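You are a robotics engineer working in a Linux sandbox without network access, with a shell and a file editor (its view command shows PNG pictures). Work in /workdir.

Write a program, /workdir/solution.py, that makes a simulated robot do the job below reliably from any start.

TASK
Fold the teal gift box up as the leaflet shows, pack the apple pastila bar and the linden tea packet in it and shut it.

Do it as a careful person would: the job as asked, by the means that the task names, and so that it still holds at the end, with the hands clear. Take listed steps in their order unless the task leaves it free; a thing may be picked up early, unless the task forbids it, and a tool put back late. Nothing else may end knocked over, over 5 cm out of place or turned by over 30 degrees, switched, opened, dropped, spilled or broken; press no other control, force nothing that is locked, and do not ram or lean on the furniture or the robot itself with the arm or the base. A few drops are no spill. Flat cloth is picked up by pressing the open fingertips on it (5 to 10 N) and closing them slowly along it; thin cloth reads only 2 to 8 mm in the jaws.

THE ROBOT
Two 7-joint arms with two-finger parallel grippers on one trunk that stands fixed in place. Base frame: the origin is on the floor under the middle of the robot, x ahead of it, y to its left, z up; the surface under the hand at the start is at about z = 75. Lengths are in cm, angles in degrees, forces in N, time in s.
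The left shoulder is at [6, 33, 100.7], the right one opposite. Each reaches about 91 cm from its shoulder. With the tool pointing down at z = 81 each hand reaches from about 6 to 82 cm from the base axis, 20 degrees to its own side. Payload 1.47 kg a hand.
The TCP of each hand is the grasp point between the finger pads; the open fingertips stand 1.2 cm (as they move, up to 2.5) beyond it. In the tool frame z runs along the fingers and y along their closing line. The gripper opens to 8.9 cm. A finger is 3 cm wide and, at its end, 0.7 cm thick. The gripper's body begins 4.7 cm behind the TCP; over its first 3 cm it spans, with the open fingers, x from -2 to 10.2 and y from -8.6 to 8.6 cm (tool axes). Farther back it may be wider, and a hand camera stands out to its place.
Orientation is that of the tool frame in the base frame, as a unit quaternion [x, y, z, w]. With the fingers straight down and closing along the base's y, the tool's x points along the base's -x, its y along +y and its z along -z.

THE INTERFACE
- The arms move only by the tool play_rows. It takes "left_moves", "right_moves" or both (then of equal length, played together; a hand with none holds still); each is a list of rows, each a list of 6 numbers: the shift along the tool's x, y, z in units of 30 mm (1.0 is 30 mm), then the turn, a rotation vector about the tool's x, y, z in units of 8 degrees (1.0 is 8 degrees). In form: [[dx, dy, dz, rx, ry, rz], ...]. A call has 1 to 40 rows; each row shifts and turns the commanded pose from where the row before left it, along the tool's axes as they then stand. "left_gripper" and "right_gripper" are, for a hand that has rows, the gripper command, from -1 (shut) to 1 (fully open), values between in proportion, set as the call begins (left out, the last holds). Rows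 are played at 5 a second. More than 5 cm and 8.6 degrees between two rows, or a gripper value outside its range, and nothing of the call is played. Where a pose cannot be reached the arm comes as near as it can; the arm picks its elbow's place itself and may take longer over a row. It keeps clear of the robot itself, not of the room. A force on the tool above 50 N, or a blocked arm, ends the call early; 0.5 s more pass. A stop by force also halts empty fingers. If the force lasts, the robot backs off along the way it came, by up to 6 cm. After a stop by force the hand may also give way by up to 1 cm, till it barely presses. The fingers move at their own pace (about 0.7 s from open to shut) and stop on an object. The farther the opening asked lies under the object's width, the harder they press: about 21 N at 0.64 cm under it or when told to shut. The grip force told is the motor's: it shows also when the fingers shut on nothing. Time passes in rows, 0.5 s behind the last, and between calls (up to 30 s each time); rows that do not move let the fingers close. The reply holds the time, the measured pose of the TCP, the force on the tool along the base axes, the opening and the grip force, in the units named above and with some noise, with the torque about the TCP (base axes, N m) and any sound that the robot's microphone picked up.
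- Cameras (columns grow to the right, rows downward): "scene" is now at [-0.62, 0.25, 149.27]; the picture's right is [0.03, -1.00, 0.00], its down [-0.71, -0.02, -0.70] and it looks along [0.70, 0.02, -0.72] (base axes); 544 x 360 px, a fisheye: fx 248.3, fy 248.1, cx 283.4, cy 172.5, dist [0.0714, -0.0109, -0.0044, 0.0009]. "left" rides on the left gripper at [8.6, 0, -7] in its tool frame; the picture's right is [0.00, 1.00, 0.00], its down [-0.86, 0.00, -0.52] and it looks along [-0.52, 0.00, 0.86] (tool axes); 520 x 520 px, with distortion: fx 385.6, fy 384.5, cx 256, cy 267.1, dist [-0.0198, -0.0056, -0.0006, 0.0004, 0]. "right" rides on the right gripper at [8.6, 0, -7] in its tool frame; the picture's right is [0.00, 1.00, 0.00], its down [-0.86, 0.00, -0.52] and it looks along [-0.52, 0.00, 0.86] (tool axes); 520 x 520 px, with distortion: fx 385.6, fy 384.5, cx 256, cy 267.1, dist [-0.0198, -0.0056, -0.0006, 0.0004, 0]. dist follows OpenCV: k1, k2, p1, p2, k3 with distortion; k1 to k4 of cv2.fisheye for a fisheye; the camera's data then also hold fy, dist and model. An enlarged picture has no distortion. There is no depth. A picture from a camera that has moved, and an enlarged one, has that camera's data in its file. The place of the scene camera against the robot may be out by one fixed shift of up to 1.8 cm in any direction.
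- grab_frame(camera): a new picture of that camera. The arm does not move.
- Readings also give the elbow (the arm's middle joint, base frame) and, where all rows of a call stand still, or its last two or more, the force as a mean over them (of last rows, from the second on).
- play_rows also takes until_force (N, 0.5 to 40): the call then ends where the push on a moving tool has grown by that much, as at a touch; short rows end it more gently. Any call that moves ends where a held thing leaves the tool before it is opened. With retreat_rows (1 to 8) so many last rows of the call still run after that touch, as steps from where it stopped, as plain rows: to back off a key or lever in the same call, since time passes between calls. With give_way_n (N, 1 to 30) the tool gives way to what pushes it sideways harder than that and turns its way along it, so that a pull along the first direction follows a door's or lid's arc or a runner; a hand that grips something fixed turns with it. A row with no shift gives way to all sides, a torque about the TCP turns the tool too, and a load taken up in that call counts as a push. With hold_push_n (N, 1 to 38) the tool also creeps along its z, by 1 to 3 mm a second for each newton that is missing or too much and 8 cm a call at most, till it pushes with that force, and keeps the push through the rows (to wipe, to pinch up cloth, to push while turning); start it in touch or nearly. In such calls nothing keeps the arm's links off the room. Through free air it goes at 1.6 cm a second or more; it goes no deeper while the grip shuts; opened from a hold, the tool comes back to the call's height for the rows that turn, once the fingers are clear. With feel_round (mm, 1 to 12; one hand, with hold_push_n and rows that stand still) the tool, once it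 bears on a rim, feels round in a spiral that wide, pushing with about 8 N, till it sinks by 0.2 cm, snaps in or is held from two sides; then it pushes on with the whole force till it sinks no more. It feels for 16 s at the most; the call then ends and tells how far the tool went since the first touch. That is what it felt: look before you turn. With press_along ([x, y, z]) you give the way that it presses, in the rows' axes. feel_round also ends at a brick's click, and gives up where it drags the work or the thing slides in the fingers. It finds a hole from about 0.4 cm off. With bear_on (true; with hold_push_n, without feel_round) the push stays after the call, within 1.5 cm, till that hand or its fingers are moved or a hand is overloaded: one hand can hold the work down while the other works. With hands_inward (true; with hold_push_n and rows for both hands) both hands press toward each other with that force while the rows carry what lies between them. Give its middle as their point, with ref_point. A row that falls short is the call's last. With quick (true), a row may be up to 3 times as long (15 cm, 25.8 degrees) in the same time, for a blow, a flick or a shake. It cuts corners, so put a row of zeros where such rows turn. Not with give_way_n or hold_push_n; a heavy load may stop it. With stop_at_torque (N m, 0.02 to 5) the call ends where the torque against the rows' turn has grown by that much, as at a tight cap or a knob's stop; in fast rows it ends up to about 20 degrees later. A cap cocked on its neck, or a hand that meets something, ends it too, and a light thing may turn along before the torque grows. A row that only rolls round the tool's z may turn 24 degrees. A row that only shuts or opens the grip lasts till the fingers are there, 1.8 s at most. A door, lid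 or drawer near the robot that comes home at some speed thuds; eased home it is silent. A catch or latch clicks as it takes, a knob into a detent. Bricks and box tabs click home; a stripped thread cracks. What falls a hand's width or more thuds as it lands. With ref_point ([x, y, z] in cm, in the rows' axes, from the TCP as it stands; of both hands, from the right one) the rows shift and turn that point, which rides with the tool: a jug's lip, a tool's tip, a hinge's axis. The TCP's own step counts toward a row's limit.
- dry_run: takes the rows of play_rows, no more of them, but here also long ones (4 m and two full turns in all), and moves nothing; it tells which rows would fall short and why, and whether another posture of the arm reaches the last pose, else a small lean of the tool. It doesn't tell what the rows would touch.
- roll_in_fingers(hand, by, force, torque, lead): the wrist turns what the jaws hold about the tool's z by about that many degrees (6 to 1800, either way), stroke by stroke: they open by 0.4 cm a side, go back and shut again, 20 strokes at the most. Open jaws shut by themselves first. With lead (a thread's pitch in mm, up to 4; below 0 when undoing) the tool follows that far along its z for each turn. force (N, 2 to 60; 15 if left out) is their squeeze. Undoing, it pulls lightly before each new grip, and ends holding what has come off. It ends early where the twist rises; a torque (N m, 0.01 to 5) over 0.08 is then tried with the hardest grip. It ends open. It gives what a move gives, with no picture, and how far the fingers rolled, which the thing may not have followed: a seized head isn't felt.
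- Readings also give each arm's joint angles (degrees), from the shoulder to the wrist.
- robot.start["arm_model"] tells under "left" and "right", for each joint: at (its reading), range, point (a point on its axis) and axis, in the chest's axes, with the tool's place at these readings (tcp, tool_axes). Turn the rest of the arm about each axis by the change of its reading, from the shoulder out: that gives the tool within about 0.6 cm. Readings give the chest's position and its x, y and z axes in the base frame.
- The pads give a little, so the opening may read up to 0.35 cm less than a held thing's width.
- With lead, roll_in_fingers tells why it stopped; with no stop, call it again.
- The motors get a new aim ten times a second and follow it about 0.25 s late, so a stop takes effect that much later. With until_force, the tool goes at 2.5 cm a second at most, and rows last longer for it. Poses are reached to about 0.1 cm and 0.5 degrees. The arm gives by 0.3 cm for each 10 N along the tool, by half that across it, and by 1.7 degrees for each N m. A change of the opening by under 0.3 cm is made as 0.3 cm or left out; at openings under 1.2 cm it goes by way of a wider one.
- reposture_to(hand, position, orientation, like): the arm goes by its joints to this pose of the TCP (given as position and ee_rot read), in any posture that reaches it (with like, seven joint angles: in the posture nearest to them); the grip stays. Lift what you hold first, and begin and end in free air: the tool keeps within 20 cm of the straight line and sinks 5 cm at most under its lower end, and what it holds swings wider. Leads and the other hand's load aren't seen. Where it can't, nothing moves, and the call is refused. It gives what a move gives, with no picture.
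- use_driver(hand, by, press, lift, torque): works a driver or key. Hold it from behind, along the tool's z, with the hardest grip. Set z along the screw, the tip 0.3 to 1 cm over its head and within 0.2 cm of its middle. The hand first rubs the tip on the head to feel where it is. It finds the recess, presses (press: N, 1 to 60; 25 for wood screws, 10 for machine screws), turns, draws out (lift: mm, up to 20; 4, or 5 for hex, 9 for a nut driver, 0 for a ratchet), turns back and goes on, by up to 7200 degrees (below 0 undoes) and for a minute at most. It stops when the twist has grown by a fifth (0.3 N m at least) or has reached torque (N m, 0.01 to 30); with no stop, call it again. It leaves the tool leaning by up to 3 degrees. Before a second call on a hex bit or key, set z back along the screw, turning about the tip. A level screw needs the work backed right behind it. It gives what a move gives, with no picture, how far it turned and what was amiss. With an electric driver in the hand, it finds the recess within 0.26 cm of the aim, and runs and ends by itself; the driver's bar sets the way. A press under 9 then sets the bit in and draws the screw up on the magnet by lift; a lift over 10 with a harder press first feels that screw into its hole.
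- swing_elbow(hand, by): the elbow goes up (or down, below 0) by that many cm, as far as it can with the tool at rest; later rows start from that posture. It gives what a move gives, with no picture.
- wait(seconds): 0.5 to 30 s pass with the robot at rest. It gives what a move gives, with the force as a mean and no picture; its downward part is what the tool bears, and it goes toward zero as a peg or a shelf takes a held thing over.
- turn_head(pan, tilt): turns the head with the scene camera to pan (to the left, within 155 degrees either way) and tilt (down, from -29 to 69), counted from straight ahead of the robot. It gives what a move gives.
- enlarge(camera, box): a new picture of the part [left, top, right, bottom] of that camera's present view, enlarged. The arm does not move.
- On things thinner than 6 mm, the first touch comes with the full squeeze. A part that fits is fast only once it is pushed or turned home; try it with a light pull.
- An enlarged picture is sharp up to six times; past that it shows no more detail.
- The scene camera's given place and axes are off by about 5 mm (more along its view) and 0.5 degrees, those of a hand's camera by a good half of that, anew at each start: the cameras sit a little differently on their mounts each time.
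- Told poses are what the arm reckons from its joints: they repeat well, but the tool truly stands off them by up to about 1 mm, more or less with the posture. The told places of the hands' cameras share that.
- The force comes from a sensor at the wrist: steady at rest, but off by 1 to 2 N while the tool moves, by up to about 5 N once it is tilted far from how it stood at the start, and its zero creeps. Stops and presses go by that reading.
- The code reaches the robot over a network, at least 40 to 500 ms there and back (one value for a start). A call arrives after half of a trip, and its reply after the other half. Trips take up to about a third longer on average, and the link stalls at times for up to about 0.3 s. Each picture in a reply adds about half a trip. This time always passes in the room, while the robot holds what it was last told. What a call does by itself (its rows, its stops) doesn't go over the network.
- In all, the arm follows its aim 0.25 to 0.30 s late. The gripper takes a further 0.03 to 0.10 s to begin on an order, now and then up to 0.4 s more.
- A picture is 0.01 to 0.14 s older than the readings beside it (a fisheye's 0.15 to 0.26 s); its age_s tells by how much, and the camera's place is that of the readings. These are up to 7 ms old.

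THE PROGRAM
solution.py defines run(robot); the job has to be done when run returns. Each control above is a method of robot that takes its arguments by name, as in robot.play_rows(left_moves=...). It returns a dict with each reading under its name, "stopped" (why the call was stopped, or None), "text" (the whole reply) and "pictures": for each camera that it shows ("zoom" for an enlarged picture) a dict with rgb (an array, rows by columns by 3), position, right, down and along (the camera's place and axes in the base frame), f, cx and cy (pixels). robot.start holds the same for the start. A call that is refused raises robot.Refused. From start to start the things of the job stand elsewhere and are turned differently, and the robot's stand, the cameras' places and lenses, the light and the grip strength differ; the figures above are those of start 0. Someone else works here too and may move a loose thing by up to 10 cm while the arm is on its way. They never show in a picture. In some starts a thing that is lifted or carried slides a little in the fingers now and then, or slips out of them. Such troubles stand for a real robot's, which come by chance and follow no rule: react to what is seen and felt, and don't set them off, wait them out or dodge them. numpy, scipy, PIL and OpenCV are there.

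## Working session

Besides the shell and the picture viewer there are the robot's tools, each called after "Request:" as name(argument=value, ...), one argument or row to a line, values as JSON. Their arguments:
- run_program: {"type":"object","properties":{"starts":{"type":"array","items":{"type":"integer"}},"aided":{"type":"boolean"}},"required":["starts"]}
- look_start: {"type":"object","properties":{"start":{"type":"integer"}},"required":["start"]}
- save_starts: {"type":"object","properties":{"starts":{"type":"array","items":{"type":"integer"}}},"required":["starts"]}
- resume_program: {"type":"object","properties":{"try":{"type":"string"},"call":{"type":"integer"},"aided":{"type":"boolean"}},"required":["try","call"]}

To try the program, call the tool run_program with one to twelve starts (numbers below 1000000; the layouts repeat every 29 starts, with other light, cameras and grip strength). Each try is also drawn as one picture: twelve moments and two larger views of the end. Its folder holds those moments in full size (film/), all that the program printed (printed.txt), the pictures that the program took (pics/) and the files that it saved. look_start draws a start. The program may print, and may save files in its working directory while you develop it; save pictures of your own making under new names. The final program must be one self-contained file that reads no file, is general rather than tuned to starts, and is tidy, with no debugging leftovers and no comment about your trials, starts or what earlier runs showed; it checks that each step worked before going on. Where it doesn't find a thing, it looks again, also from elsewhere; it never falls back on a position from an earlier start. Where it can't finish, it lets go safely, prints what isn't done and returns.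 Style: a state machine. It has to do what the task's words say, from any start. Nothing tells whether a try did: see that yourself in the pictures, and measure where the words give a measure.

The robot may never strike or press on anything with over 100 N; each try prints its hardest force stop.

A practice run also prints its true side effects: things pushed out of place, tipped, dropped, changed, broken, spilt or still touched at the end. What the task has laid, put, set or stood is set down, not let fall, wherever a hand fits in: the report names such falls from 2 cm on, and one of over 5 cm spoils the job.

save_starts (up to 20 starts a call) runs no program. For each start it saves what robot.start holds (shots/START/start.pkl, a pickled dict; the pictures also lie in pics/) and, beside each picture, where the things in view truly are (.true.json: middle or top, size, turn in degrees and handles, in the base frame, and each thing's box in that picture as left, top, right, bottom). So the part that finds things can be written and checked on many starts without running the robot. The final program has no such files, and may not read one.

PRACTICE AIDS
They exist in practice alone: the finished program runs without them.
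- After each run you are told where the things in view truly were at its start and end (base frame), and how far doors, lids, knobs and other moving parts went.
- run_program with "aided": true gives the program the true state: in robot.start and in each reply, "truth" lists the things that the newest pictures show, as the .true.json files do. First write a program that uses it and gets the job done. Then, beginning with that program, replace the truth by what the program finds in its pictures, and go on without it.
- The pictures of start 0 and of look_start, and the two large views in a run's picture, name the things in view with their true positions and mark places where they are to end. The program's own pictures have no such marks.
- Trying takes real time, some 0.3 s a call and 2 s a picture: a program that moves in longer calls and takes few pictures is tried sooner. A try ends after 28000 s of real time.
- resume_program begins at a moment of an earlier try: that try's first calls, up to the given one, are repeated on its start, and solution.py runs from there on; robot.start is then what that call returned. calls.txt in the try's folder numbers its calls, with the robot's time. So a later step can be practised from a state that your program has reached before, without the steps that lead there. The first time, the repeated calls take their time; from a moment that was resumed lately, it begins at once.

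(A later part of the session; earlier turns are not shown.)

```bash
cd /workdir; cat src/c_vision.py src/e_eyes.py
```

```text
# ---------------------------------------------------------------- vision

TEAL_LEVEL = 0.42
LENS_ERRORS = {camera: [(camera, i) for i in range(6)] for camera in ("scene", LEFT, RIGHT)}


class View:
    """A picture, its camera and its colour classes.

    The state holds six corrections for each camera, along and about the axes of its mount.
    """

    def __init__(self, picture, camera="scene", mount=np.eye(3)):
        self.camera, self.mount = camera, mount
        self.position = np.array(picture["position"], float)
        self.axes = np.array([picture[k] for k in ("right", "down", "along")], float).T
        self.focal = np.array([picture["f"], picture.get("fy", picture["f"])])
        self.centre = np.array([picture["cx"], picture["cy"]])
        self.dist, self.fisheye = picture.get("dist"), picture.get("model") == "fisheye"
        self.rgb = cv2.GaussianBlur(np.asarray(picture["rgb"], np.float32), (0, 0), 0.7)
        r, g, b = cv2.split(self.rgb)
        cool, blue = np.log((g + 8) / (r + 8)), np.log((b + 8) / (g + 8))
        self.teal = cool - np.abs(blue)
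        self.sharp_teal = g - r - np.abs(b - g)
        table = (cool > 0.12) & (blue > 0.02) & (self.teal < TEAL_LEVEL) & (g > 40)
        table_cool, table_blue = (np.median(c[table]) if table.any() else 0.3 for c in (cool, blue))
        near = (np.abs(cool - table_cool - 0.05) < 0.2) & (np.abs(blue - table_blue) < 0.13)
        self.table = np.float32(near & (self.teal < TEAL_LEVEL))
        self.teal_over_table = np.float32(self.teal > TEAL_LEVEL) - self.table
        self.pale = np.float32((cool + blue < table_cool + table_blue - 0.25) & (g > 80))
        self.colours = {"red": np.float32((cool < -0.4) & (cool < blue)),
                        "yellow": np.float32((blue < -0.4) & (cool > -0.4))}

    def eye(self, state):
        fix = np.array([state[k] for k in LENS_ERRORS[self.camera]])
        return self.position + self.mount @ fix[:3], from_rotvec(self.mount @ fix[3:]) @ self.axes

    def project(self, points, state):
        position, axes = self.eye(state)
        local = (points - position) @ axes
        xy, z, k = local[..., :2], local[..., 2:], self.dist
        if self.fisheye:
            r = np.linalg.norm(xy, axis=-1, keepdims=True) + 1e-9
            t = np.arctan2(r, z)
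            xy = xy / r * t * np.polyval([*k[3::-1], 1], t * t)
        else:
            xy = xy / np.maximum(z, 1e-3)
            if k is not None:
                r2 = np.minimum((xy * xy).sum(-1, keepdims=True), 2)
                p = np.array([k[3], k[2]])
                xy = xy * (np.polyval([k[4], k[1], k[0], 1], r2) + 2 * (xy @ p)[..., None]) + r2 * p
        return self.centre + self.focal * xy

    def scale(self, point, state):
        """Pixels to the cm near a point."""
        return self.focal[0] / np.linalg.norm(point - self.eye(state)[0])


def sample(image, pixels):
    pixels = np.float32(pixels)
    return cv2.remap(image, pixels[..., 0], pixels[..., 1], cv2.INTER_LINEAR)


class Edges:
    """The points of the model's rim at which a view should show teal ending."""

    def __init__(self, view, state):
        self.view = view
        placed, eye = placements(state), view.eye(state)[0]
        faces, parts = [], []
        for index, (name, panel) in enumerate(PANELS.items()):
            axes, shift = placed[name]
            local_eye = (eye - shift) @ axes
            face = np.sign(local_eye[2]) * HALF_CARD * UP
            faces.append((axes, shift, local_eye, HALF_CARD + face[2]))
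            sight = local_eye - panel.rim
            sight /= np.linalg.norm(sight, axis=1)[:, None]
            striped = panel.rim_is_cut & ((sight * panel.rim_normals).sum(1) > 0.4)
            rim = panel.rim + face
            parts.append((np.full(len(rim), index), rim, rim @ axes.T + shift,
                          panel.rim_normals @ axes.T, striped, np.abs(sight[:, 2]) > 0.15))
        owner, local, points, normals, striped, usable = map(np.concatenate, zip(*parts))
        for index, (panel, (axes, shift, local_eye, level)) in enumerate(zip(PANELS.values(), faces)):
            for offset in (-0.25, 0.3):
                rays = (points + offset * normals - shift) @ axes - local_eye
                depth = (level - local_eye[2]) / (rays[:, 2] + 1e-12)
                hits = (local_eye + rays * depth[:, None]) @ panel.normals.T - panel.offsets
                met = (hits.max(1) < 0.1) & (depth > 0) & (owner != index)
                usable &= ~(met & (depth < 0.996 if offset < 0 else (depth < 1.002) | ~striped))
        self.owner, self.local = owner[usable], local[usable]
        points, normals = points[usable], normals[usable]
        self.pixels = view.project(points, state)
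        outward = view.project(points + 0.1 * normals, state) - self.pixels
        turns = np.array([axes[:, 2] for axes, *_ in faces])[self.owner]
        along = view.project(points + 0.1 * np.cross(normals, turns), state) - self.pixels
        across = along[:, ::-1] * [1, -1] / (np.linalg.norm(along, axis=1)[:, None] + 1e-9)
        self.across = across * np.sign((across * outward).sum(1))[:, None]
        self.scale = view.scale(placed["floor"][1], state)

    def search(self, reach):
        """Finds where the teal ends, within reach cm of each point."""
        margin = int(0.7 * self.scale) + 2
        half = int(reach * self.scale) + 2
        steps = np.arange(-half - 4, half + margin + 1)
        line = self.pixels[:, None] + steps[None, :, None] * self.across[:, None]
        sharp, teal, table = (sample(i, line) for i in (self.view.sharp_teal, self.view.teal, self.view.table))
        teal = teal > TEAL_LEVEL

        def part(values, by):
            return values[:, 4 + by:2 * half + 5 + by]

        before, drop, after = (part(sharp, k - 1) - part(sharp, k + 1) for k in (-1, 0, 1))
        ends = part(teal, -2) & part(teal, -4) & ~(part(teal, 1) & part(teal, 2))
        open_beyond = (part(table, margin) > 0.5) | part(teal, margin)
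        good = ends & open_beyond & (drop >= before) & (drop > after) & (drop > 10)
        offsets = np.arange(-half, half + 1)
        rows, best = np.arange(len(line)), np.where(good, np.abs(offsets), 1e9).argmin(1)
        a, b, c = before[rows, best], drop[rows, best], after[rows, best]
        self.found = good[rows, best]
        self.gap = offsets[best] + np.clip(0.5 * (a - c) / np.minimum(a - 2 * b + c, -1e-6), -0.5, 0.5)
        clear = (part(table, 0) > 0.5) | part(teal, 0)
        self.unhidden = self.found | (clear.mean(1) > 0.6)
        return self

    def misfit(self, state, placed):
        """How many cm each found edge lies from the model's."""
        axes, shifts = (np.array(v)[self.owner] for v in zip(*placed.values()))
        pixels = self.view.project(np.einsum("nij,nj->ni", axes, self.local) + shifts, state)
        return ((((pixels - self.pixels) * self.across).sum(1) - self.gap) / self.scale)[self.found]

    def score(self):
        """Grows with each point that lies on an edge of the picture, and falls with each that plainly does not."""
        nearness = self.found * np.exp(-(self.gap / self.scale / 0.3) ** 2)
        return (nearness - 0.5 * (1 - nearness) * self.unhidden).sum()

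    def support(self, names=None):
        """How many points of the panels lie on an edge of the picture, and how many are in plain sight."""
        mine = np.isin(self.owner, [i for i, name in enumerate(PANELS) if names is None or name in names])
        return (mine & self.found & (np.abs(self.gap) < 0.2 * self.scale)).sum(), (mine & self.unhidden).sum()


def fit(views, state, spread, reaches=(1.5, 1.0, 0.6, 0.4, 0.3, 0.3)):
    """Moves the entries of the state that spread names till the model's edges meet the views'."""
    keys, prior = list(spread), state
    sigma = np.array([spread[k] for k in keys])
    for reach in reaches:
        edges = [Edges(view, state).search(reach) for view in views]

        def misfits(trial):
            placed = placements(trial)
            return np.concatenate([e.misfit(trial, placed) for e in edges])

        errors = misfits(state)
        slopes = np.array([misfits({**state, k: state[k] + 0.01}) - errors for k in keys]).T / 0.01
        drift = np.array([state[k] - prior[k] for k in keys])
        step = np.zeros(len(keys))
        for _ in range(6):
            weights = 1 / (1 + ((errors + slopes @ step) / (0.25 * reach)) ** 2) ** 2 / 0.12 ** 2
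            normal = slopes.T @ (slopes * weights[:, None]) + np.diag(sigma ** -2.0)
            step = -np.linalg.solve(normal, slopes.T @ (weights * errors) + drift / sigma ** 2)
        state = {**state, **{k: state[k] + d for k, d in zip(keys, step)}}
    return state


def merit(view, state):
    """How well the model's rim and its silhouette suit a view; for choosing among states that differ widely."""
    silhouette = np.zeros(view.teal.shape, np.float32)
    for outline in outlines(state):
        cv2.fillConvexPoly(silhouette, np.int32(view.project(outline, state).round()), 1)
    edges = Edges(view, state).search(0.6)
    return edges.score() + 0.6 * (silhouette * view.teal_over_table).sum() / edges.scale ** 2


def agreement(view, state, names=None):
    """The share of the model's rim in plain sight that lies on edges of the picture."""
    on_edge, in_sight = Edges(view, state).search(0.4).support(names)
    return on_edge / max(in_sight, 40 if names is None else 10)


class Plan:
    """A square of a level plane as a view shows it, rectified: columns along x, rows along y."""

    def __init__(self, view, state, centre, half, pitch):
        self.eye, self.level, self.pitch = view.eye(state)[0], centre[2], pitch
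        steps = pitch * np.arange(-round(half / pitch), round(half / pitch) + 1)
        self.points = centre + np.dstack([*np.meshgrid(steps, steps), np.zeros((len(steps),) * 2)])
        self.origin = self.points[0, 0, :2]
        self.pixels = view.project(self.points, state)

    def image(self, layer):
        return sample(layer, self.pixels)

    def cast(self, points):
        """Where on the plane the points appear."""
        rays = points - self.eye
        return (self.eye + rays * (self.level - self.eye[2]) / rays[:, 2:])[:, :2]

    def cells(self, points):
        return np.int32(np.round((points[..., :2] - self.origin) / self.pitch))


def match_box(view, state, turns, reach):
    """Slides and turns the model's silhouette to where it best covers the teal."""
    centre = box_frame(state)[0]
    plan, window = Plan(view, state, centre, 32 + reach, 0.5), Plan(view, state, centre, 32, 0.5)
    image = plan.image(view.teal_over_table)
    matches = []
    for turn in turns:
        trial = {**state, "yaw": state["yaw"] + turn}
        stencil = np.zeros(window.points.shape[:2], np.float32)
        for outline in outlines(trial):
            cv2.fillConvexPoly(stencil, window.cells(window.cast(outline)), 1)
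        scores = cv2.matchTemplate(image, 2 * stencil - cv2.dilate(stencil, np.ones((9, 9))), cv2.TM_CCORR)
        _, score, _, cell = cv2.minMaxLoc(scores)
        x, y = centre[:2] + 0.5 * np.array(cell) - reach
        matches.append((score, {**trial, "x": x, "y": y}))
    return max(matches, key=lambda match: match[0])[1]


def match_packet(view, state, packet, centre, half):
    """The x, y and yaw of the patch whose outline is most like the packet's, or None.

    Patches are tried in the packet's colour alone, and together with its label and any glare.
    """
    plan = Plan(view, state, centre + UP * packet.size[2] / 2, half, 0.15)
    coloured, pale = (plan.image(layer) > 0.5 for layer in (view.colours[packet.colour], view.pale))
    bearings, area = np.array(cos_sin(np.arange(0, 360, 7.5))), packet.size[:2].prod() / plan.pitch ** 2

    def misfit(p, hull):
        outline = plan.cast(packet.corners(p[0], p[1], centre[2], p[2]))
        return (outline @ bearings).max(0) - (hull @ bearings).max(0)

    matches = []
    for mask in (coloured, coloured | pale):
        count, labels = cv2.connectedComponents(cv2.morphologyEx(np.uint8(mask), cv2.MORPH_CLOSE, np.ones((7, 7))))
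        for label in np.flatnonzero(np.bincount(labels[coloured], minlength=count) > 0.15 * area):
            cells = cv2.convexHull(np.argwhere(labels.T == label))[:, 0]
            if 0.7 < cv2.contourArea(cells) / area < 2.2:
                hull = plan.origin + plan.pitch * cells
                matches += [least_squares(misfit, [*hull.mean(0), yaw], args=[hull]) for yaw in (10, 70, 130)]
    best = min(matches, key=lambda match: match.cost, default=None)
    return best.x if best is not None and np.sqrt(np.mean(best.fun ** 2)) < 0.4 else None


# ---------------------------------------------------------------- looking

TABLE_HEIGHT = 75.0
WORK_AREA = np.array([58.0, 0.0, TABLE_HEIGHT])
HEAD_TILT = 52
SURELY_SEEN = 0.5  # the share of its rim on edges of a picture with which the box counts as found
FRONT_FACE = 1.9  # by so much the table's blue front seems to lengthen its top


def parked(hand, state):
    """Where a hand waits, out of the way and out of the head's view of the work."""
    return np.array([34, 48 * SIDE[hand], state["z"] + 27]), leaning((0, 0), EX)


class Eyes:
    """Takes pictures and keeps the model of the box."""

    def __init__(self, arms):
        self.arms, self.scene = arms, None
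        self.box = dict.fromkeys([*PANELS, *sum(LENS_ERRORS.values(), []), "yaw"], 0.0)
        self.box.update(zip("xyz", WORK_AREA))
        self.doubts = {("scene", 2): 2}  # what may be off besides the box's place, and by about how much

    def face(self, pan=0):
        self.arms.call("turn_head", pan=pan, tilt=HEAD_TILT)
        self.arms.wait(0.5)
        self.glance()

    def glance(self):
        self.scene = View(self.arms.call("grab_frame", camera="scene")["pictures"]["scene"])

    def zoom(self, point, half):
        """A close view from the head of what lies within half cm of a point."""
        rows, columns = self.scene.rgb.shape[:2]
        radius = min(half * self.scene.scale(point, self.box), rows / 2 - 1)
        centre = np.clip(self.scene.project(point, self.box), radius, [columns - radius, rows - radius])
        box = [int(v) for v in np.r_[centre - radius, centre + radius]]
        return View(self.arms.call("enlarge", camera="scene", box=box)["pictures"]["zoom"])

    def zoom_on(self, state, half=25):
        rims = np.concatenate(outlines(state))
        return self.zoom((rims.min(0) + rims.max(0)) / 2, half)

    def from_hand(self, hand):
        picture = self.arms.call("grab_frame", camera=hand)["pictures"][hand]
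        return View(picture, hand, self.arms.pose(hand)[1])

    def view_from_above(self, hand, target, camera=EX, lean=25, distance=46):
        """Takes a hand to where its camera looks at a point, and takes a picture."""
        axes = leaning(-lean * camera, camera)
        self.arms.travel({hand: posed(target - distance * axes @ HAND_SIGHT, axes, HAND_CAMERA)}, FULL_WIDTH, still=3)
        return self.from_hand(hand)

    def estimate(self, guess, folds, slack=8, shapes=()):
        """Looks at the box. Gives the state near a guess that fits best, how well it does, and the view.

        Each named fold comes with the angle that it should have, or with a range of those that it may have.
        Each of the shapes gives angles that several folds may have together.
        """
        ranges = {name: angles for name, angles in folds.items() if isinstance(angles, range)}
        guess = {**guess, **{name: angle for name, angle in folds.items() if name not in ranges}}
        view, place = self.zoom_on(guess), {"x": 0.7, "y": 0.7, "yaw": 2}
        choices = [[{name: angle} for angle in angles] for name, angles in ranges.items()]
        choices += [shapes] if shapes else []
        loose = dict.fromkeys([*folds, *(name for shape in shapes for name in shape)], slack)

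        def settle(state):
            for _ in range(min(len(choices), 2)):
                state = fit([view], state, place)
                for options in choices:
                    state = max(({**state, **option} for option in options), key=partial(merit, view))
            return fit([view], state, {**place, **self.doubts, **loose})

        state = settle(guess)
        if agreement(view, state) < 0.7:
            state = max(state, settle(match_box(view, state, range(-40, 41, 4), 12)), key=partial(merit, view))
        return state, agreement(view, state), view

    def find_box(self, folds, shapes=()):
        """Looks for the box all over the table, and turns the head if it is not found."""
        for pan in (0, 25, -25):
            self.face(pan)
            guess = match_box(self.scene, self.box, range(0, 360, 4), 40)
            spread = {"x": 3, "y": 3, "yaw": 5, **self.doubts}
            guess = fit([self.zoom_on(guess, 30)], guess, spread, (2.5, 1.5, 1.0, 0.6, 0.4))
            state, share, _ = self.estimate(guess, folds, shapes=shapes)
            if share > SURELY_SEEN:
                break
        if pan:
            self.face()
        if share <= SURELY_SEEN:
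            raise Failed("the box is not to be seen")
        self.box = state

    def calibrate(self, hand):
        """Sets the head's camera right by the flat blank, seen from three sides by a hand's."""
        target = compose(box_frame(self.box), (4 * EY, np.eye(3)))[0]
        side = SIDE[hand] * EY
        views = [self.view_from_above(hand, target, camera, lean)
                 for camera, lean in ((side, 5), (EX, 25), (-side, 35))]
        self.arms.travel({hand: parked(hand, self.box)})
        head_view = self.zoom(target, 30)
        loose, reaches = {"x": 3, "y": 3, "yaw": 3}, (3, 2, 1, 0.5)
        by_head, state = fit([head_view], self.box, loose, reaches), fit(views, self.box, loose, reaches)
        if apart(by_head, self.box) > 0.8:
            raise Failed("the flat box moved while it was looked at")
        for key, error in zip("xy", LENS_ERRORS["scene"]):
            state[error] += state[key] - by_head[key]
        spread = {**loose, "z": 0.5, **dict(zip(LENS_ERRORS["scene"], [1.5] * 3 + [0.5] * 3)),
                  **dict.fromkeys(LENS_ERRORS[hand], 0.3)}
        state = fit([*views, head_view], state, spread, (1, 0.6, 0.4, 0.3, 0.3, 0.3))
        if min(agreement(view, state) for view in (*views, head_view)) < 0.6:
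            raise Failed("the views of the flat box do not agree")
        self.box, self.doubts = state, {}

    def on_table(self, point):
        return vec([*point[:2], self.box["z"]])

    def map_table(self):
        """A plan of the table, and where on it nothing but the box stands."""
        self.glance()
        plan = Plan(self.scene, self.box, self.on_table(WORK_AREA), 70, 1.0)
        top = np.uint8(plan.image(np.maximum(self.scene.table, self.scene.teal > TEAL_LEVEL)) > 0.5)
        return plan, cv2.morphologyEx(top, cv2.MORPH_CLOSE, np.ones((3, 3)))

    def find_table_edge(self):
        plan, top = self.map_table()
        column, row = plan.cells(box_frame(self.box)[0])
        return self.box["x"] - np.median(top[row - 20:row + 21, column::-1].argmin(1)) + FRONT_FACE

    def find_packet(self, packet, view, centre, half):
        """Notes where a view shows a packet near a point, and at that point's level. Tells whether it does."""
        found = match_packet(view, self.box, packet, centre, half)
        if found is not None:
            packet.place, packet.yaw = vec([*found[:2], centre[2]]), found[2]
        return found is not None

    def off_middle(self, packet, view, level):
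        """How far along the box from its middle a view shows the top of a packet that lies that way, or None."""
        origin, axes = box_frame(self.box)
        plan = Plan(view, self.box, origin + (level + packet.size[2]) * UP, 10, 0.05)
        coloured = np.uint8(plan.image(view.colours[packet.colour]) > 0.5)
        patch = cv2.morphologyEx(coloured, cv2.MORPH_OPEN, np.ones((5, 5)))
        x, y, _ = ((plan.points[patch > 0] - origin) @ axes).T
        x = x[(np.abs(x) < SIDE_X) & (np.abs(y) < WALL_Y)]
        ends = np.percentile(x, [0.5, 99.5]) if len(x) else np.zeros(2)
        return ends.mean() if abs(np.ptp(ends) - packet.size[0]) < 0.5 else None

    def seek_packet(self, packet):
        """Looks for a packet where it last was, then all over the table, then through the hands' cameras."""
        last = [] if packet.place is None else [self.on_table(packet.place)]
        spots = [self.on_table(WORK_AREA + y * EY) for y in (35, -35, 0, 60, -60)]
        for spot in last + spots:
            if self.find_packet(packet, self.zoom(spot, 25), spot, 35):
                return
        for spot in last + spots[:3]:
            hand = LEFT if spot[1] > 0 else RIGHT
            found = self.find_packet(packet, self.view_from_above(hand, spot), spot, 35)
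            self.arms.travel({hand: parked(hand, self.box)})
            if found:
                return
        raise Failed(f"the {packet.name} is not to be seen")
```

```bash
cd /workdir; cat src/f_poses.py src/g_bench.py; cat dev/shim.py dev/faults.py
```

```text
# ---------------------------------------------------------------- hand poses in the box frame

FRONT_HINGE = np.array([0, -WALL_Y, HALF_CARD])
BACK_HINGE = np.array([0, WALL_Y, HALF_CARD])
LID_HINGE = np.array([0, WALL_Y, 6.46])
SCOOP_WIDTH, PINCH_WIDTH, SADDLE_WIDTH = 6.2, 5.2, 4.3


def sweep(pose_for, *stops):
    """The poses for arguments that run through some stops in small steps."""
    stops = np.array(stops, float).reshape(len(stops), -1)
    return [pose_for(*arguments) for start, end in zip(stops, stops[1:])
            for arguments in np.linspace(start, end, int(np.abs(end - start).max() / 7) + 2)[1:]]


def by_pad(point, toward, lean, camera, width):
    """Open jaws that lean toward a direction, with the tip of the finger on that side at a point."""
    axes = leaning(lean * toward, camera)
    return posed(point, axes, pad_tip(axes, toward, width))


def by_front_edge(x, lean, camera, angle=0, drop=0.0, gap=0.0, width=3.5):
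    """The outer pad at a gap from the front wall's edge, its lowest point by drop under that edge.

    The hand leans along the wall, away from its camera.
    """
    axes = spin(np.cross(camera, UP), lean) @ leaning((0, -5), camera)
    point = FRONT_HINGE + x * EX + FRONT_HEIGHT * ray(-EY, angle) - gap * EY
    return posed(point + (1.5 * cos_sin(lean)[1] - drop) * UP, axes, pad_tip(axes, -EY, width))


def on_front_wall(x, angle, lean, camera, height=3.9):
    """Jaws over the front wall as it stands at an angle, the hand leaning along the wall."""
    axes = spin(EX, 90 - angle) @ leaning((lean, 0), camera)
    return posed(FRONT_HINGE + x * EX + height * ray(-EY, angle), axes)


def behind_back_wall(radius, angle, lean, camera):
    """Shut fingers against the outside of the back wall as it stands at an angle."""
    point = BACK_HINGE + radius * ray(EY, angle) + 1.3 * ray(EY, angle - 90)
    return posed(point, leaning((0, lean), camera), BALL)


def by_ear(side, end, outward, inward, lean, height=1.4):
    """Shut fingers near an ear, counted from its hinge: along the wall, and into the box."""
    return posed((side * (8.5 + outward), end * (5.5 - inward), height), leaning((side * lean, 0), -EY))


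def on_lid_corner(lid):
    """The left hand's jaws on a far corner of the lid. The lid's angle counts from level and wide open."""
    along = ray(EY, lid)
    return posed(LID_HINGE + 4.9 * EX + 9.3 * along, pointing(-EX - along, EX - along))


def on_tuck_end(lid, fold):
    """The left hand's jaws on an end of the folded tuck flap."""
    along = ray(EY, lid + fold)
    point = LID_HINGE + 5 * EX + LID_LENGTH * ray(EY, lid) + 3.6 * along
    return posed(point, pointing(-EX - 0.7 * along[2] * along, along))


def wing_grip(side, lid, fold):
    """Jaws on a wing of the lid."""
    along, inward = ray(EY, lid), ray(EY, lid + 90)
    across = np.array(cos_sin(fold)) @ [side * EX, inward]
    c, s = cos_sin(55)
    point = LID_HINGE + side * LID_X * EX + 6 * along + 2.3 * across
    return posed(point, pointing(-c * across - s * along, s * across - c * along))


def wing_pinch(side, lid, x, gap=3.1, width=PINCH_WIDTH):
    """Jaws round the lid's side, the inner pad at a gap from the lid."""
    along, inward = ray(EY, lid), ray(EY, lid + 90)
    c, s = cos_sin(28)
    axes = pointing(-c * side * EX - s * along, s * side * EX - c * along)
    return posed(LID_HINGE + side * x * EX + 5.2 * along + gap * inward, axes, pad_tip(axes, inward, width))


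def behind_tuck(lid, fold, radius):
    """The right hand's shut fingers against the outside of the tuck flap."""
    point = LID_HINGE + LID_LENGTH * ray(EY, lid) + radius * ray(EY, lid + fold) + 1.3 * ray(EY, lid + fold - 90)
    return posed(point + EX, leaning((0, 10), -EX), BALL)


def astride_tuck(lid, fold, tilt=0):
    """The right hand's open jaws astride the tuck flap's crease, which keeps the flap folded."""
    skew = 15
    radius = (SADDLE_WIDTH - 0.36) * cos_sin(fold / 2 + skew)[1] / cos_sin(fold)[1]
    axes = spin(EX, -skew - tilt) @ pointing(ray(EY, lid + fold) - ray(EY, lid), -EX)
    point = LID_HINGE + (LID_LENGTH - radius) * ray(EY, lid) - HALF_CARD * ray(EY, lid + 90)
    return posed(point, axes, pad_tip(axes, EY, SADDLE_WIDTH))


def backstop(gap):
    """The left hand's shut fingers behind the back wall, so that the box cannot slide."""
    return posed((0, WALL_Y + 1.15 + gap, 4.3), pointing((-0.5, -0.55, -0.72), EX), BALL)


def glide(state, *stops):
    """The states that the box passes on its way through stops of x, y and yaw."""
    states = [state]
    for x, y, yaw in stops:
        start = states[-1]
        change = np.array([x - start["x"], y - start["y"], wrap(yaw - start["yaw"])])
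        count = int(np.abs(change / [2, 2, 5]).max()) + 1
        states += [{**start, **{k: start[k] + d * i / count for k, d in zip(("x", "y", "yaw"), change)}}
                   for i in range(1, count + 1)]
    return states[1:]


# ---------------------------------------------------------------- moves that the steps share

OVER_WALLS = 10.0  # the height at which fingertips carry a packet over the box
THINNEST = 0.12  # jaws that are open by less hold nothing


class Workbench:
    """Moves round the box. Poses are in the box frame unless said otherwise."""

    def __init__(self, robot):
        self.arms = Arms(robot)
        self.eyes = Eyes(self.arms)
        self.troubles = (Failed, robot.Refused)
        self.held = {}  # the packet in a hand

    @property
    def box(self):
        return self.eyes.box

    def in_base(self, pose):
        return compose(box_frame(self.box), pose)

    def in_box(self, points):
        origin, axes = box_frame(self.box)
        return (points - origin) @ axes

    def aim(self, hand):
        return relative(box_frame(self.box), self.arms.aim[hand])

    def where(self, hand, local=fingertip()):
        position, axes = self.arms.pose(hand)
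        return self.in_box(position + axes @ local)

    def force(self, hand):
        return self.arms.force(hand) @ box_frame(self.box)[1]

    def look(self, folds=None, slack=8):
        """Brings the model in step with the box, which has to be about where it was left."""
        expected = self.box
        state, share, view = self.eyes.estimate(expected, folds or {}, slack)
        if share < 0.4:
            raise Failed("the box does not look as it should")
        self.eyes.box = state
        if apart(state, expected) > 3:
            raise Failed("the box is not where it was left")
        return view

    def move(self, hand, *way, **options):
        return self.arms.play({hand: [self.in_base(pose) for pose in way]}, **options)

    def travel(self, hand, pose, width=None, **options):
        self.arms.travel({hand: self.in_base(pose)}, width, **options)

    def roll(self, hand, point, axis, angle, **options):
        """Turns a hand, with what it holds, about an axis."""
        steps = np.linspace(0, angle, int(abs(angle) / 6) + 2)[1:]
        self.move(hand, *[turned(self.aim(hand), point, axis, a) for a in steps], **options)

    def withdraw(self, hand, by):
        self.arms.shift(hand, -by * self.arms.aim[hand][1][:, 2])

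    def release(self, hand, width=3.5, by=7):
        self.arms.grip([hand], width)
        self.withdraw(hand, by)

    def park(self, *hands):
        self.arms.travel({hand: parked(hand, self.box) for hand in hands})
        for hand in hands:
            self.arms.straighten(hand)

    def reachable(self, hand, leans, pose_for):
        """The first of some leans with which a hand gets to a pose."""
        for lean in leans:
            if self.arms.reaches(hand, self.in_base(pose_for(lean))):
                return lean
        raise Failed(f"the box is out of the {hand} hand's reach")

    def check_grip(self, hand, least, most, thing):
        if not least <= self.arms.width(hand) <= most:
            raise Failed(f"the {hand} hand, {self.arms.width(hand):.1f} cm open, does not hold the {thing}")

    def reach(self, hand, thing, *way):
        """Moves a hand close by a thing that it is not meant to touch."""
        if self.move(hand, *way, step=2, until_force=10):
            raise Failed(f"a finger ran into the {thing}")

    def take_card(self, hand, pose, width, thing):
        """Comes to a standing piece of card along the fingers, looks once more, and grips it."""
        self.travel(hand, shifted(backed(pose, 5), 2 * UP), width)
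        self.look()
        self.reach(hand, "box", backed(pose, 5), pose)
        self.arms.grip([hand], 0)
        self.check_grip(hand, THINNEST, 0.8, thing)

    def take_front_wall(self, hand, x, lean, camera, angle=None, height=3.9):
        """Grips the front wall as a handle, and turns it to an angle if one is given."""
        self.take_card(hand, on_front_wall(x, self.box["front"], lean, camera, height), 4, "front wall")
        if angle is not None:
            self.move(hand, on_front_wall(x, angle, lean, camera, height), still=1)
            self.box["front"] = angle
        self.look({"front": self.box["front"]}, 3)

    def carry_box(self, hand, *stops):
        """Slides the box over the table by the wall that a hand holds."""
        grip, states = self.aim(hand), glide(self.box, *stops)
        try:
            self.arms.play({hand: [compose(box_frame(state), grip) for state in states]}, still=2, carrying=True)
        finally:
            position, axes = compose(self.arms.pose(hand), relative(grip, (np.zeros(3), np.eye(3))))
            self.box.update(x=position[0], y=position[1], yaw=np.degrees(np.arctan2(axes[1, 0], axes[0, 0])))
        self.check_grip(hand, THINNEST, 0.8, "front wall")

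    def feel(self, hand, direction, force, stride, thing):
        """Steps along a direction till the hand pushes that way with about a force."""
        for _ in range(12):
            felt = -self.force(hand) @ direction
            if felt > 0.8 * force:
                return
            step = stride if felt < 0.4 * force else 0.05 * (force - felt)
            self.move(hand, shifted(self.aim(hand), step * direction), step=0.2, still=2)
        raise Failed(f"{thing} was not felt")

    def hold_down(self, hand, pose, force):
        """Presses on the box from a pose just over it, and stays pressing."""
        self.move(hand, pose, step=2)
        self.arms.press(hand, force, bear_on=True)
        if self.force(hand)[2] < force / 3:
            raise Failed("the box is not held down")

    # -------- packets

    @staticmethod
    def grasp_pose(packet):
        """The pose, in the base frame, for taking a packet by its long sides."""
        along = spin(UP, wrap(packet.yaw, 180))[:, 0]
        return posed(packet.place + 0.55 * UP, leaning((0, 0), along), fingertip(packet.size[1]))

    def pick(self, packet):
        """Takes a packet up, and tells with which hand."""
        hand, width = LEFT if packet.place[1] > 0 else RIGHT, packet.size[1]
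        for _ in range(4):
            expected = packet.place
            self.arms.travel({hand: shifted(self.grasp_pose(packet), 9 * UP)}, FULL_WIDTH, still=2)
            if not self.eyes.find_packet(packet, self.eyes.from_hand(hand), expected, 20):
                view = self.eyes.view_from_above(hand, expected, distance=36)
                if not self.eyes.find_packet(packet, view, expected, 25):
                    raise Failed(f"the {packet.name} is not where it was")
            elif np.linalg.norm(packet.place - expected) < 1.5:
                break
        grasp = self.grasp_pose(packet)
        self.arms.travel({hand: shifted(grasp, 8 * UP)}, width + 2.5)
        if self.arms.play({hand: [grasp]}, step=1, until_force=6):
            raise Failed(f"a finger met something beside the {packet.name}")
        self.arms.grip([hand], width - 0.35)
        self.held[hand] = packet
        self.arms.play({hand: [shifted(grasp, 1.5 * UP)]}, step=1, still=1, carrying=True)
        self.check_packet(hand)
        return hand

    def holds_packet(self, hand):
        return hand in self.held and -0.25 < self.arms.width(hand) - self.held[hand].size[1] < 0.4

    def check_packet(self, hand):
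        if not self.holds_packet(hand):
            raise Failed(f"the {hand} hand does not hold the {self.held[hand].name}")

    def lower(self, hand, level):
        """Lowers a packet till it touches, and tells whether it has come down to a level over the table."""
        tip = fingertip(self.arms.width(hand))
        goal = shifted(self.arms.aim[hand], (level + 0.05 - self.where(hand, tip)[2]) * UP)
        self.arms.play({hand: [goal]}, step=0.25, until_force=4)
        return self.where(hand, tip)[2] < level + 2.5

    def leave_packet(self, hand):
        self.release(hand, self.held.pop(hand).size[1] + 1, 13)

    def let_go(self):
        """Puts back what a hand holds, frees both hands and takes them out of the way."""
        for hand in SIDE:
            self.arms.aim[hand] = self.arms.pose(hand)
        for hand in sorted(SIDE, key=lambda hand: -self.where(hand)[2]):
            for _ in range(2):
                try:
                    self.clear_hand(hand)
                    break
                except self.troubles as trouble:
                    print(f"The {hand} hand is not clear: {trouble}.")
                    self.arms.raise_elbow(hand)

    def clear_hand(self, hand):
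        if self.holds_packet(hand):
            self.arms.shift(hand, (OVER_WALLS - self.where(hand)[2]) * UP)
            self.arms.travel({hand: shifted(self.grasp_pose(self.held[hand]), 9 * UP)})
            self.lower(hand, 0)
            self.leave_packet(hand)
        self.held.pop(hand, None)
        if np.linalg.norm(self.arms.aim[hand][0] - parked(hand, self.box)[0]) > 3:
            width = self.arms.width(hand)
            self.release(hand, max(width + 2, 7) if width > THINNEST else 0, 9)
            self.arms.shift(hand, max(0, 20 - self.where(hand)[2]) * UP)
            self.park(hand)
"""dev wrapper: logs truth, numbers calls, pickles the job at each state"""
import glob,pickle,sys,os,time
SRC=''.join(open(f).read() for f in sorted(glob.glob('/workdir/src/?_*.py')))
exec(compile(SRC,'main.py','exec'))
np.set_printoptions(precision=2,suppress=True,linewidth=220)
NAMES={'front':'front wall','back':'back wall','lid':'lid','tuck':'tuck flap'}
for s_,n_ in((1,'right'),(-1,'left')):
    for k_,v_ in(('front ear','front ear'),('back ear','back ear'),('outer','outer wall'),('top','wall top'),('inner','inner wall'),('wing','lid wing')): NAMES[k_,s_]=n_+' '+v_
def short(k): return {'floor':'tilt','front':'F','back':'B','lid':'lid','tuck':'T'}[k] if isinstance(k,str) else ('R' if k[1]>0 else 'L')+''.join(w[0] for w in k[0].split())
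class Proxy:
    def __init__(s,robot,n=0):
        s.r=robot; s.n=n; s.Refused=robot.Refused; s.truth={}; s.seen=[]; s.pics=[]
        s.start=dict(robot.start)
        if 'arm_model' not in s.start: s.start['arm_model']=pickle.load(open('/workdir/shots/5/start.pkl','rb'))['arm_model']
        s.note(s.start)
    def note(s,r):
        T=r.get('truth') or []
        if r.get('pictures'):
            s.seen=[t['name'].replace('teal gift box ','') for t in T]; s.truth.update(zip(s.seen,T))
        if r.get('stopped') and 'as was asked' not in r['text']: print(f'[{s.n} stop: {r["stopped"][11:70] if "left the tool" not in r["stopped"] else "left tool"}]',end=' ')
        for l in r['text'].split('\n'):
            if 'out of reach' in l: print(f'[{s.n} {l[:16]}{l[56:150]}]',end=' ')
        if r.get('heard'): print(f'[{s.n} heard {r["heard"]}]',end=' ')
    def __getattr__(s,k):
        def f(**a):
            s.n+=1; r=getattr(s.r,k)(**a); s.note(r); s.last=r; return r
        return f
    def state(s):
        if 'teal gift box' not in s.seen: return None
        b=s.truth['teal gift box']; c=np.array(b['centre'][:2]); yaw=b['yaw']; A=[(0,0)]; P=[c]
        for n,l in {'front wall':(0,-5.4),'back wall':(0,5.4),'right outer wall':(8.83,0),'left outer wall':(-8.83,0)}.items():
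            if n in s.seen: A.append(l); P.append(s.truth[n]['pivot'][:2])
        if len(A)>2:
            A=np.array(A,float); P=np.array(P); a=A-A.mean(0); p=P-P.mean(0)
            y2=np.degrees(np.arctan2((a[:,0]*p[:,1]-a[:,1]*p[:,0]).sum(),(a*p).sum())); yaw+=np.clip(wrap(y2-yaw),-.5,.5)
            c=P.mean(0)-spin(UP,yaw)[:2,:2]@A.mean(0)
        return {'x':c[0],'y':c[1],'yaw':yaw,'tilt':b['tilt'],**{k:s.truth[n]['now'] for k,n in NAMES.items() if n in s.seen}}
class Stop(Exception): pass
_estimate=Eyes.estimate
def estimate(s,guess,folds,slack=8,shapes=()):
    px=s.arms.robot; st,ag,v=r=_estimate(s,guess,folds,slack,shapes)
    if not isinstance(px,Proxy): return r
    T=px.state(); Dev.looks.append((px.n,dict(px.last['pictures']['zoom']),dict(guess),(folds,slack),dict(st),T))
    if T:
        e=spin(UP,T['yaw'])[:2,:2].T@[st['x']-T['x'],st['y']-T['y']]; ey=wrap(st['yaw']-T['yaw'])
        out=[f"{short(k)}{st[k]:.0f}/{T[k]:.0f}" for k in NAMES if k in T and (abs(st[k]-T[k])>(3.5 if k in folds else 14))]
        if T['tilt']>1 or st['floor']: out.append(f"tilt{st['floor']:.1f}/{T['tilt']}")
        if np.abs(e).max()>.28 or abs(ey)>.9: out.append(f"e{e[0]:.2f},{e[1]:.2f},{ey:.1f}")
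        if apart(st,guess)>1: out.append(f"moved{apart(st,guess):.1f}")
        if out or ag<.6: print(f"<{px.n} a{ag:.2f}",*out,end='> ')
    else: print(f"<{px.n} a{ag:.2f}",*[f"{short(k)}{st[k]:.0f}" for k in folds],end='> ')
    return r
Eyes.estimate=estimate
class Dev(Job):
    stop=None; looks=[]; extra=[]; cheat=False
    def enter(s,state):
        px=s.arms.robot; s.arms.robot=None; s.arms.reading={k:v for k,v in s.arms.reading.items() if k not in('pictures','truth')}
        pickle.dump((state,px.n,s.__dict__),open(f'job_{px.n:03d}_{state}.pkl','wb')); s.arms.robot=px
        print(f'\n#{px.n} {state} F{s.box["front"]:.0f} B{s.box["back"]:.0f} L{s.box["lid"]:.0f}:',end=' ',flush=True)
        if state==s.stop: raise Stop
        return super().enter(state)
    def look(s,folds=None,slack=8):
        v=super().look(folds,slack)
        for k,a in (folds or {}).items():
            if k[0]=='back ear' and a==89: s.eyes.from_hand(HAND[k[1]]); Dev.extra.append((s.arms.robot.n,'ear',k,s.arms.robot.last['pictures'][HAND[k[1]]],s.arms.pose(HAND[k[1]]),dict(s.box)))
        return v
    def true_packet(s,p):
        px=s.arms.robot
        for n in px.seen:
            if p.name==n: return px.truth[n]
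    def slide_in_fingers(s,hand):
        d=super().slide_in_fingers(hand); p=s.held[hand]; t=s.true_packet(p); pos,ax=s.arms.pose(hand)
        Dev.extra.append((s.arms.robot.n,'hand',p.name,s.arms.robot.last['pictures'][hand],(pos,ax),dict(s.box),t))
        print(f'slide {d:.2f}',*([((np.array(t['centre'])-pos)@ax).round(2),t.get('tilt')] if t else []),end=' '); return d
    def lies_in_box(s,p):
        r=super().lies_in_box(p); t=s.true_packet(p)
        print(f'{p.colour} at',s.in_box(p.place).round(1),*(['true',s.in_box(np.array(t['centre'])).round(1),t.get('tilt')] if t else []),r,end=' '); return r
    def check_grip(s,hand,least,most,thing):
        if thing[:6]=='folded': print(f"w{s.arms.width(hand)}",end=' ')
        super().check_grip(hand,least,most,thing)
    def peek(s,tag='',hands=()):
        rims=np.concatenate(outlines(s.box)); s.eyes.zoom((rims.min(0)+rims.max(0))/2,25); T=s.arms.robot.state()
        if T:
            e=spin(UP,T['yaw'])[:2,:2].T@[T['x']-s.box['x'],T['y']-s.box['y']]
            print(f"({tag} d{e[0]:.1f},{e[1]:.1f},{wrap(T['yaw']-s.box['yaw']):.0f}",*[f"{short(k)}{T[k]:.0f}" for k in [*NAMES] if k in T and abs(T[k])>1.5 and (len(s.locked)<2 or k in('lid','tuck',('wing',1),('wing',-1)))],f"t{T['tilt']}"*(T['tilt']>0),*[f"{h[0]}{s.force(h).round(0)}" for h in hands],end=') ')
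def dev_run(robot,resume=None,stop=None,cls=Dev,cheat=False):
    open('main.py','w').write(SRC); t0=time.time(); cls.stop=stop; cls.cheat=cheat
    px=Proxy(robot); job=cls(px); state='survey'
    if resume:
        class U(pickle.Unpickler):
            def find_class(s,m,n): return globals()[n] if n in('Arms','Eyes','Chain','View','Packet') else super().find_class(m,n)
        state,px.n,job.__dict__=U(open(glob.glob('/workdir/runs/'+resume)[0],'rb')).load(); job.arms.robot=px
    try: job.run(state)
    except Stop: pass
    finally: pickle.dump(Dev.looks,open('looks.pkl','wb')); pickle.dump(Dev.extra,open('extra.pkl','wb')); print(f'real {time.time()-t0:.0f}s')
    return job
def dev_job(robot,resume,n,cls=Dev):
    px=Proxy(robot); job=cls(px)
    class U(pickle.Unpickler):
        def find_class(s,m,n): return globals()[n] if n in('Arms','Eyes','Chain','View','Packet') else super().find_class(m,n)
    _,_,job.__dict__=U(open(glob.glob('/workdir/runs/'+resume)[0],'rb')).load(); job.arms.robot=px; px.n=n
    job.arms.call('wait',seconds=.5); job.arms.aim={h:job.arms.pose(h) for h in SIDE}
    job.peek('start'); T=px.state(); job.box.update({k:v for k,v in T.items() if k!='tilt'}); return job
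import sys,os,random; sys.path.insert(0,'/workdir/dev')
from shim import *
class D(Dev):
    todo=[]; now=None
    def hit(s,tag):
        if tag in D.todo: D.todo.remove(tag); return True
    def boom(s,tag):
        if s.hit(tag): raise Failed('INJ '+tag)
    def enter(s,state):
        D.now=state; r=super().enter(state)
        if state in('crease_front','raise_back'): s.boom(state+'_end')
        return r
    def check_grip(s,hand,least,most,thing):
        super().check_grip(hand,least,most,thing)
        if D.now=='raise_front' and thing=='front wall': s.boom('front_grip')
        if thing=='folded wing': s.boom('pinch_'+hand)
    def carry_box(s,hand,*stops):
        if s.hit(D.now+'_carry'):
            g=glide(s.box,*stops); m=g[int(len(g)*.6)]; k=len(glide(s.box,stops[0]))
            super().carry_box(hand,*(stops[:1] if len(stops)>1 and int(len(g)*.6)>=k else ()),(m['x'],m['y'],m['yaw'])); raise Failed('INJ carry')
        super().carry_box(hand,*stops)
    def tip_blank(s,hand,angle):
        a=super().tip_blank(hand,angle); s.boom('tipped'); return a
    def look(s,folds=None,slack=8):
        if D.now=='fold_ears' and folds and 89 in [folds.get(('back ear',k)) for k in(1,-1)]:
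            s.boom(f'ears{len(s.eared)}')
        return super().look(folds,slack)
    def bend_side(s,side):
        super().bend_side(side); s.boom(f'bent{len(s.locked)}')
    def click_side(s,side):
        s.boom(f'squeezed{len(s.locked)}'); super().click_side(side)
    def move(s,hand,*way,**o):
        r=super().move(hand,*way,**o)
        if D.now=='shut_lid' and hand==RIGHT and o.get('turn') in(4,6):
            s.peek('',[RIGHT])
            if o['turn']==4:
                for tag,path in(('lid_side',[(13,3,2.5),(3,3,2.5),(13,3,2.5)]),('lid_back',[(4,9,2.5),(4,1,2.5),(4,9,2.5)]),('lid_stay',[])):
                    if s.hit(tag):
                        s.arms.shift(RIGHT,8*UP); s.park(RIGHT); ax=backstop(0)[1]
                        if path: s.move(LEFT,backstop(3),posed((13,9,4),ax,BALL),*[posed(p,ax,BALL) for p in path],step=1)
                        raise Failed('INJ '+tag)
        return r
PLANS=[['front_grip','bent0','lid_side'],['crease_front_carry','squeezed0','pinch_right'],['crease_front_end','ears0','lid_back'],
 ['tipped','bent1','pinch_left'],['raise_back_end','squeezed1','lid_stay'],['fold_ears_carry','ears1','lid_side'],
 ['crease_front_carry','squeezed1','pinch_left'],['front_grip','fold_ears_carry','lid_back'],['tipped','squeezed0','pinch_right'],
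 ['crease_front_end','bent1','lid_side'],['raise_back_end','bent0','lid_stay'],['fold_ears_carry','ears0','lid_back']]
def go(robot,batch,plans=PLANS):
    for i in range(len(plans)):
        try: os.mkdir(f'/workdir/dev/claims/{batch}_{i}'); break
        except FileExistsError: pass
        except OSError: i=random.randrange(len(plans)); break
    D.todo=list(plans[i]); print(D.todo); dev_run(robot,cls=D)
```

```bash
cd /workdir; cat runs/111_start34/printed.txt | cut -c1-900 | tail -40; ls runs/111_start34; sed -n 196,250p runs/111_start34/calls.txt | cut -c1-200
```

```text
['raise_back_end', 'squeezed1', 'lid_stay']

#0 survey F0 B0 L0: <6 a0.96 e-0.16,0.79,-0.1> 
#15 make_room F0 B0 L0: 
#42 raise_front F0 B0 L0: <64 a0.87 moved1.2> 
#73 crease_front F90 B0 L0: <81 a0.92 Rfe-8/-16> 
#81 raise_back F82 B0 L0: <90 a0.89 tilt4.8/5> Trouble in raising the back wall: INJ raise_back_end.
[110 right hand out on: row 1] 
#111 recover F87 B34 L2: 
#116 raise_back F87 B34 L1: 
#131 crease_back F88 B32 L1: [140 stop: left tool] <142 a0.82 Rbe-8/-1> 
#142 fold_ears F87 B79 L-27: 
#174 fold_ears F89 B73 L-28: 
#196 lock_sides F89 B72 L-28: w0.91 Trouble in rolling the side walls over into their slots: the side wall's tabs did not click in.
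[246 left hand out of: row 1] 
#250 recover F89 B72 L-28: <251 a0.92 moved2.8> 
#255 lock_sides F86 B76 L-28: <258 a0.95 Lt55/41> <261 a0.89 Lt55/41 e0.19,-0.30,0.0> w0.91 Trouble in rolling the side walls over into their slots: the side wall's tabs did not click in.

#307 recover F86 B76 L-28: <308 a0.80 moved2.4> 
#312 lock_sides F85 B78 L-28: <314 a0.80 Lt56/42> <317 a0.82 Lt56/42> <322 a0.66 Lt56/41> <325 a0.66 Lt56/41> <328 a0.59 Lt56/41> w0.91 Trouble in rolling the side walls over into their slots: the side wall's tabs did not click in.
[376 right hand out on: row 1] 
#376 recover F87 B78 L-28: <377 a0.72 moved2.7> 
#381 lock_sides F84 B87 L-28: <384 a0.73 Lt54/40> <387 a0.79 Lt54/40> w0.91 Trouble in rolling the side walls over into their slots: the side wall's tabs did not click in.
[434 right hand out on: row 1] 
#434 recover F84 B87 L-28: <435 a0.78 moved3.0> 
#439 lock_sides F91 B81 L-28: <441 a0.78 Lt54/40> <444 a0.83 Lt54/40> <449 a0.70 Lt54/40> <452 a0.69 Lt54/40> <455 a0.62 Lt54/40 e0.19,-0.28,-0.0> w0.91 Trouble in rolling the side walls over into their slots: the side wall's tabs did not click in.
[502 right hand out on: row 1] 
#502 recover F91 B81 L-28: <503 a0.77 moved2.8> 
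#507 lock_sides F85 B87 L-28: w0.91 Trouble in rolling the side walls over into their slots: the side wall's tabs did not click in.
[560 right hand out on: row 1] Not done: rolling the side walls over into their slots, packing the tea and the bar, creasing the lid's wings, shutting the lid, pressing the lid home.
real 4780s
calls.txt
extra.pkl
film
film.png
job_000_survey.pkl
job_015_make_room.pkl
job_042_raise_front.pkl
job_073_crease_front.pkl
job_081_raise_back.pkl
job_111_recover.pkl
job_116_raise_back.pkl
job_131_crease_back.pkl
job_142_fold_ears.pkl
job_174_fold_ears.pkl
job_196_lock_sides.pkl
job_250_recover.pkl
job_255_lock_sides.pkl
job_307_recover.pkl
job_312_lock_sides.pkl
job_376_recover.pkl
job_381_lock_sides.pkl
job_434_recover.pkl
job_439_lock_sides.pkl
job_502_recover.pkl
job_507_lock_sides.pkl
looks.pkl
main.py
pics
printed.txt
solution.py
196 455.6 s grab_frame
197 457.5 s play_rows
198 461.0 s play_rows
199 461.3 s enlarge
200 465.2 s play_rows
201 467.2 s play_rows
202 467.5 s enlarge
203 469.4 s play_rows
204 471.2 s play_rows
205 473.2 s play_rows
206 474.5 s play_rows
207 478.1 s play_rows
208 481.2 s play_rows
209 484.0 s play_rows
210 485.6 s play_rows
211 487.9 s play_rows
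212 492.5 s play_rows
213 493.7 s play_rows
214 495.0 s play_rows
215 496.2 s play_rows
216 497.4 s play_rows
217 498.7 s play_rows
218 499.9 s play_rows
219 501.1 s play_rows
220 506.0 s play_rows
221 508.2 s play_rows
222 510.1 s play_rows
223 512.9 s play_rows
224 514.9 s play_rows
225 516.8 s play_rows
226 519.0 s play_rows
227 520.2 s play_rows
228 522.5 s play_rows
229 524.1 s play_rows
230 525.8 s play_rows
231 526.8 s play_rows
232 530.2 s play_rows
233 531.7 s play_rows
234 533.5 s play_rows
235 534.5 s play_rows
236 538.0 s play_rows
237 539.4 s play_rows
238 541.4 s play_rows
239 542.6 s play_rows
240 546.1 s play_rows
241 547.5 s play_rows
242 549.5 s play_rows
243 551.4 s play_rows
244 552.8 s play_rows
245 556.0 s play_rows
246 557.6 s swing_elbow
247 559.8 s play_rows
248 561.7 s play_rows
249 563.5 s play_rows
250 566.8 s play_rows
```

```bash
cd /workdir; for s in 29 30 31 33 36 44 46 49 50 52 56; do echo "== $s"; grep -a "lock_sides" runs/111_start$s/printed.txt | cut -c1-420; done
```

```text
== 29
#205 lock_sides F88 B71 L-30: <208 a0.89 e0.05,-0.37,0.1> <211 a0.83 e0.04,-0.39,0.0> w0.92 [240 heard click, click] <242 a0.66 e0.06,-0.36,0.1> 
#242 lock_sides F89 B89 L-30: <245 a0.77 e0.06,-0.34,0.2> <248 a0.74 e0.03,-0.47,0.3> w0.92 [265 heard click, click] <274 a0.82 e0.09,-0.37,0.5> 
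== 30
#192 lock_sides F88 B73 L-28: Trouble in rolling the side walls over into their slots: INJ bent0.
#220 lock_sides F88 B73 L-29: w0.92 [255 heard click, click] 
#257 lock_sides F89 B89 L-29: w0.92 [280 heard click, click] [289 left hand out of: row 1] [290 right hand out on: row 1] 
== 31
#193 lock_sides F88 B72 L-27: w0.92 Trouble in rolling the side walls over into their slots: INJ squeezed0.
#237 lock_sides F90 B79 L-27: [257 heard click, click] w0.92 
#274 lock_sides F89 B89 L-25: <280 a0.59 e-0.05,-0.44,-1.5> w0.92 [297 heard click, click] 
== 33
#212 lock_sides F87 B78 L-27: Trouble in rolling the side walls over into their slots: INJ bent0.
#241 lock_sides F87 B74 L-28: w0.92 [276 heard click, click] <278 a0.78 e-0.14,-0.38,0.7> 
#278 lock_sides F89 B89 L-28: <284 a0.83 e-0.12,-0.41,1.0> w0.92 [301 heard click, click] [310 right hand out on: row 1] <311 a0.85 e-0.06,-0.28,0.4> 
== 36
#244 lock_sides F89 B71 L-29: w3.84 Trouble in rolling the side walls over into their slots: the right hand, 3.8 cm open, does not hold the folded side wall.
#287 lock_sides F97 B88 L-29: <290 a0.74 Li66/20 e0.26,-0.52,0.2> <293 a0.74 F96/90 Li66/20 e0.24,-0.44,0.1> w0.92 [322 heard click, click] <324 a0.58 e0.28,0.05,-1.5> 
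#324 lock_sides F89 B89 L-29: <327 a0.61 e0.02,0.20,-1.9> <330 a0.71 e-0.12,-0.26,-1.0> w0.92 [353 heard click, click] 
== 44
#207 lock_sides F88 B74 L-31: w0.92 [242 heard click, click] 
#244 lock_sides F89 B89 L-31: <250 a0.87 e-0.12,-0.42,-0.1> w0.92 [267 heard click, click] 
== 46
#189 lock_sides F87 B72 L-28: w0.92 [218 heard click, click] 
#225 lock_sides F89 B89 L-28: Trouble in rolling the side walls over into their slots: INJ bent1.
#251 lock_sides F90 B87 L-28: w0.92 [274 heard click, click] 
== 49
#203 lock_sides F87 B72 L-28: [222 stop: row 2 (left hand): the force on the tool passed its limit a] Trouble in rolling the side walls over into their slots: the move was stopped: stopped in row 2 (left hand): the force on the tool passed its limit at 50 N (the readings are from after the stop); the commanded pose is now the measured one.
#237 lock_sides F91 B88 L-28: <240 a0.79 Lt56/37 Li63/14 e0.27,-0.41,-0.0> <243 a0.75 Lt56/37 Li63/14 e0.22,-0.36,-0.1> w0.92 [267 heard click, click] 
#274 lock_sides F89 B89 L-28: w0.92 [297 heard click, click] Trouble in rolling the side walls over into their slots: INJ squeezed1.
#315 lock_sides F90 B86 L-28: w0.92 
== 50
#201 lock_sides F89 B72 L-29: w0.94 [236 heard click, click] 
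#238 lock_sides F89 B89 L-29: Trouble in rolling the side walls over into their slots: INJ bent1.
#264 lock_sides F91 B86 L-29: w0.94 [293 heard click, click] [296 right hand out on: row 1] 
== 52
#219 lock_sides F88 B72 L-29: w0.92 [254 heard click, click] 
#256 lock_sides F89 B89 L-29: w0.92 [284 heard click, click] 
== 56
#227 lock_sides F88 B71 L-29: [253 stop: left tool] [255 stop: left tool] w0.91 Trouble in rolling the side walls over into their slots: INJ squeezed0.
#275 lock_sides F90 B79 L-29: [303 heard click, click] w0.91 
#312 lock_sides F89 B89 L-29: <318 a0.86 e-0.01,-0.28,0.1> w0.91 [335 heard click, click] 
```

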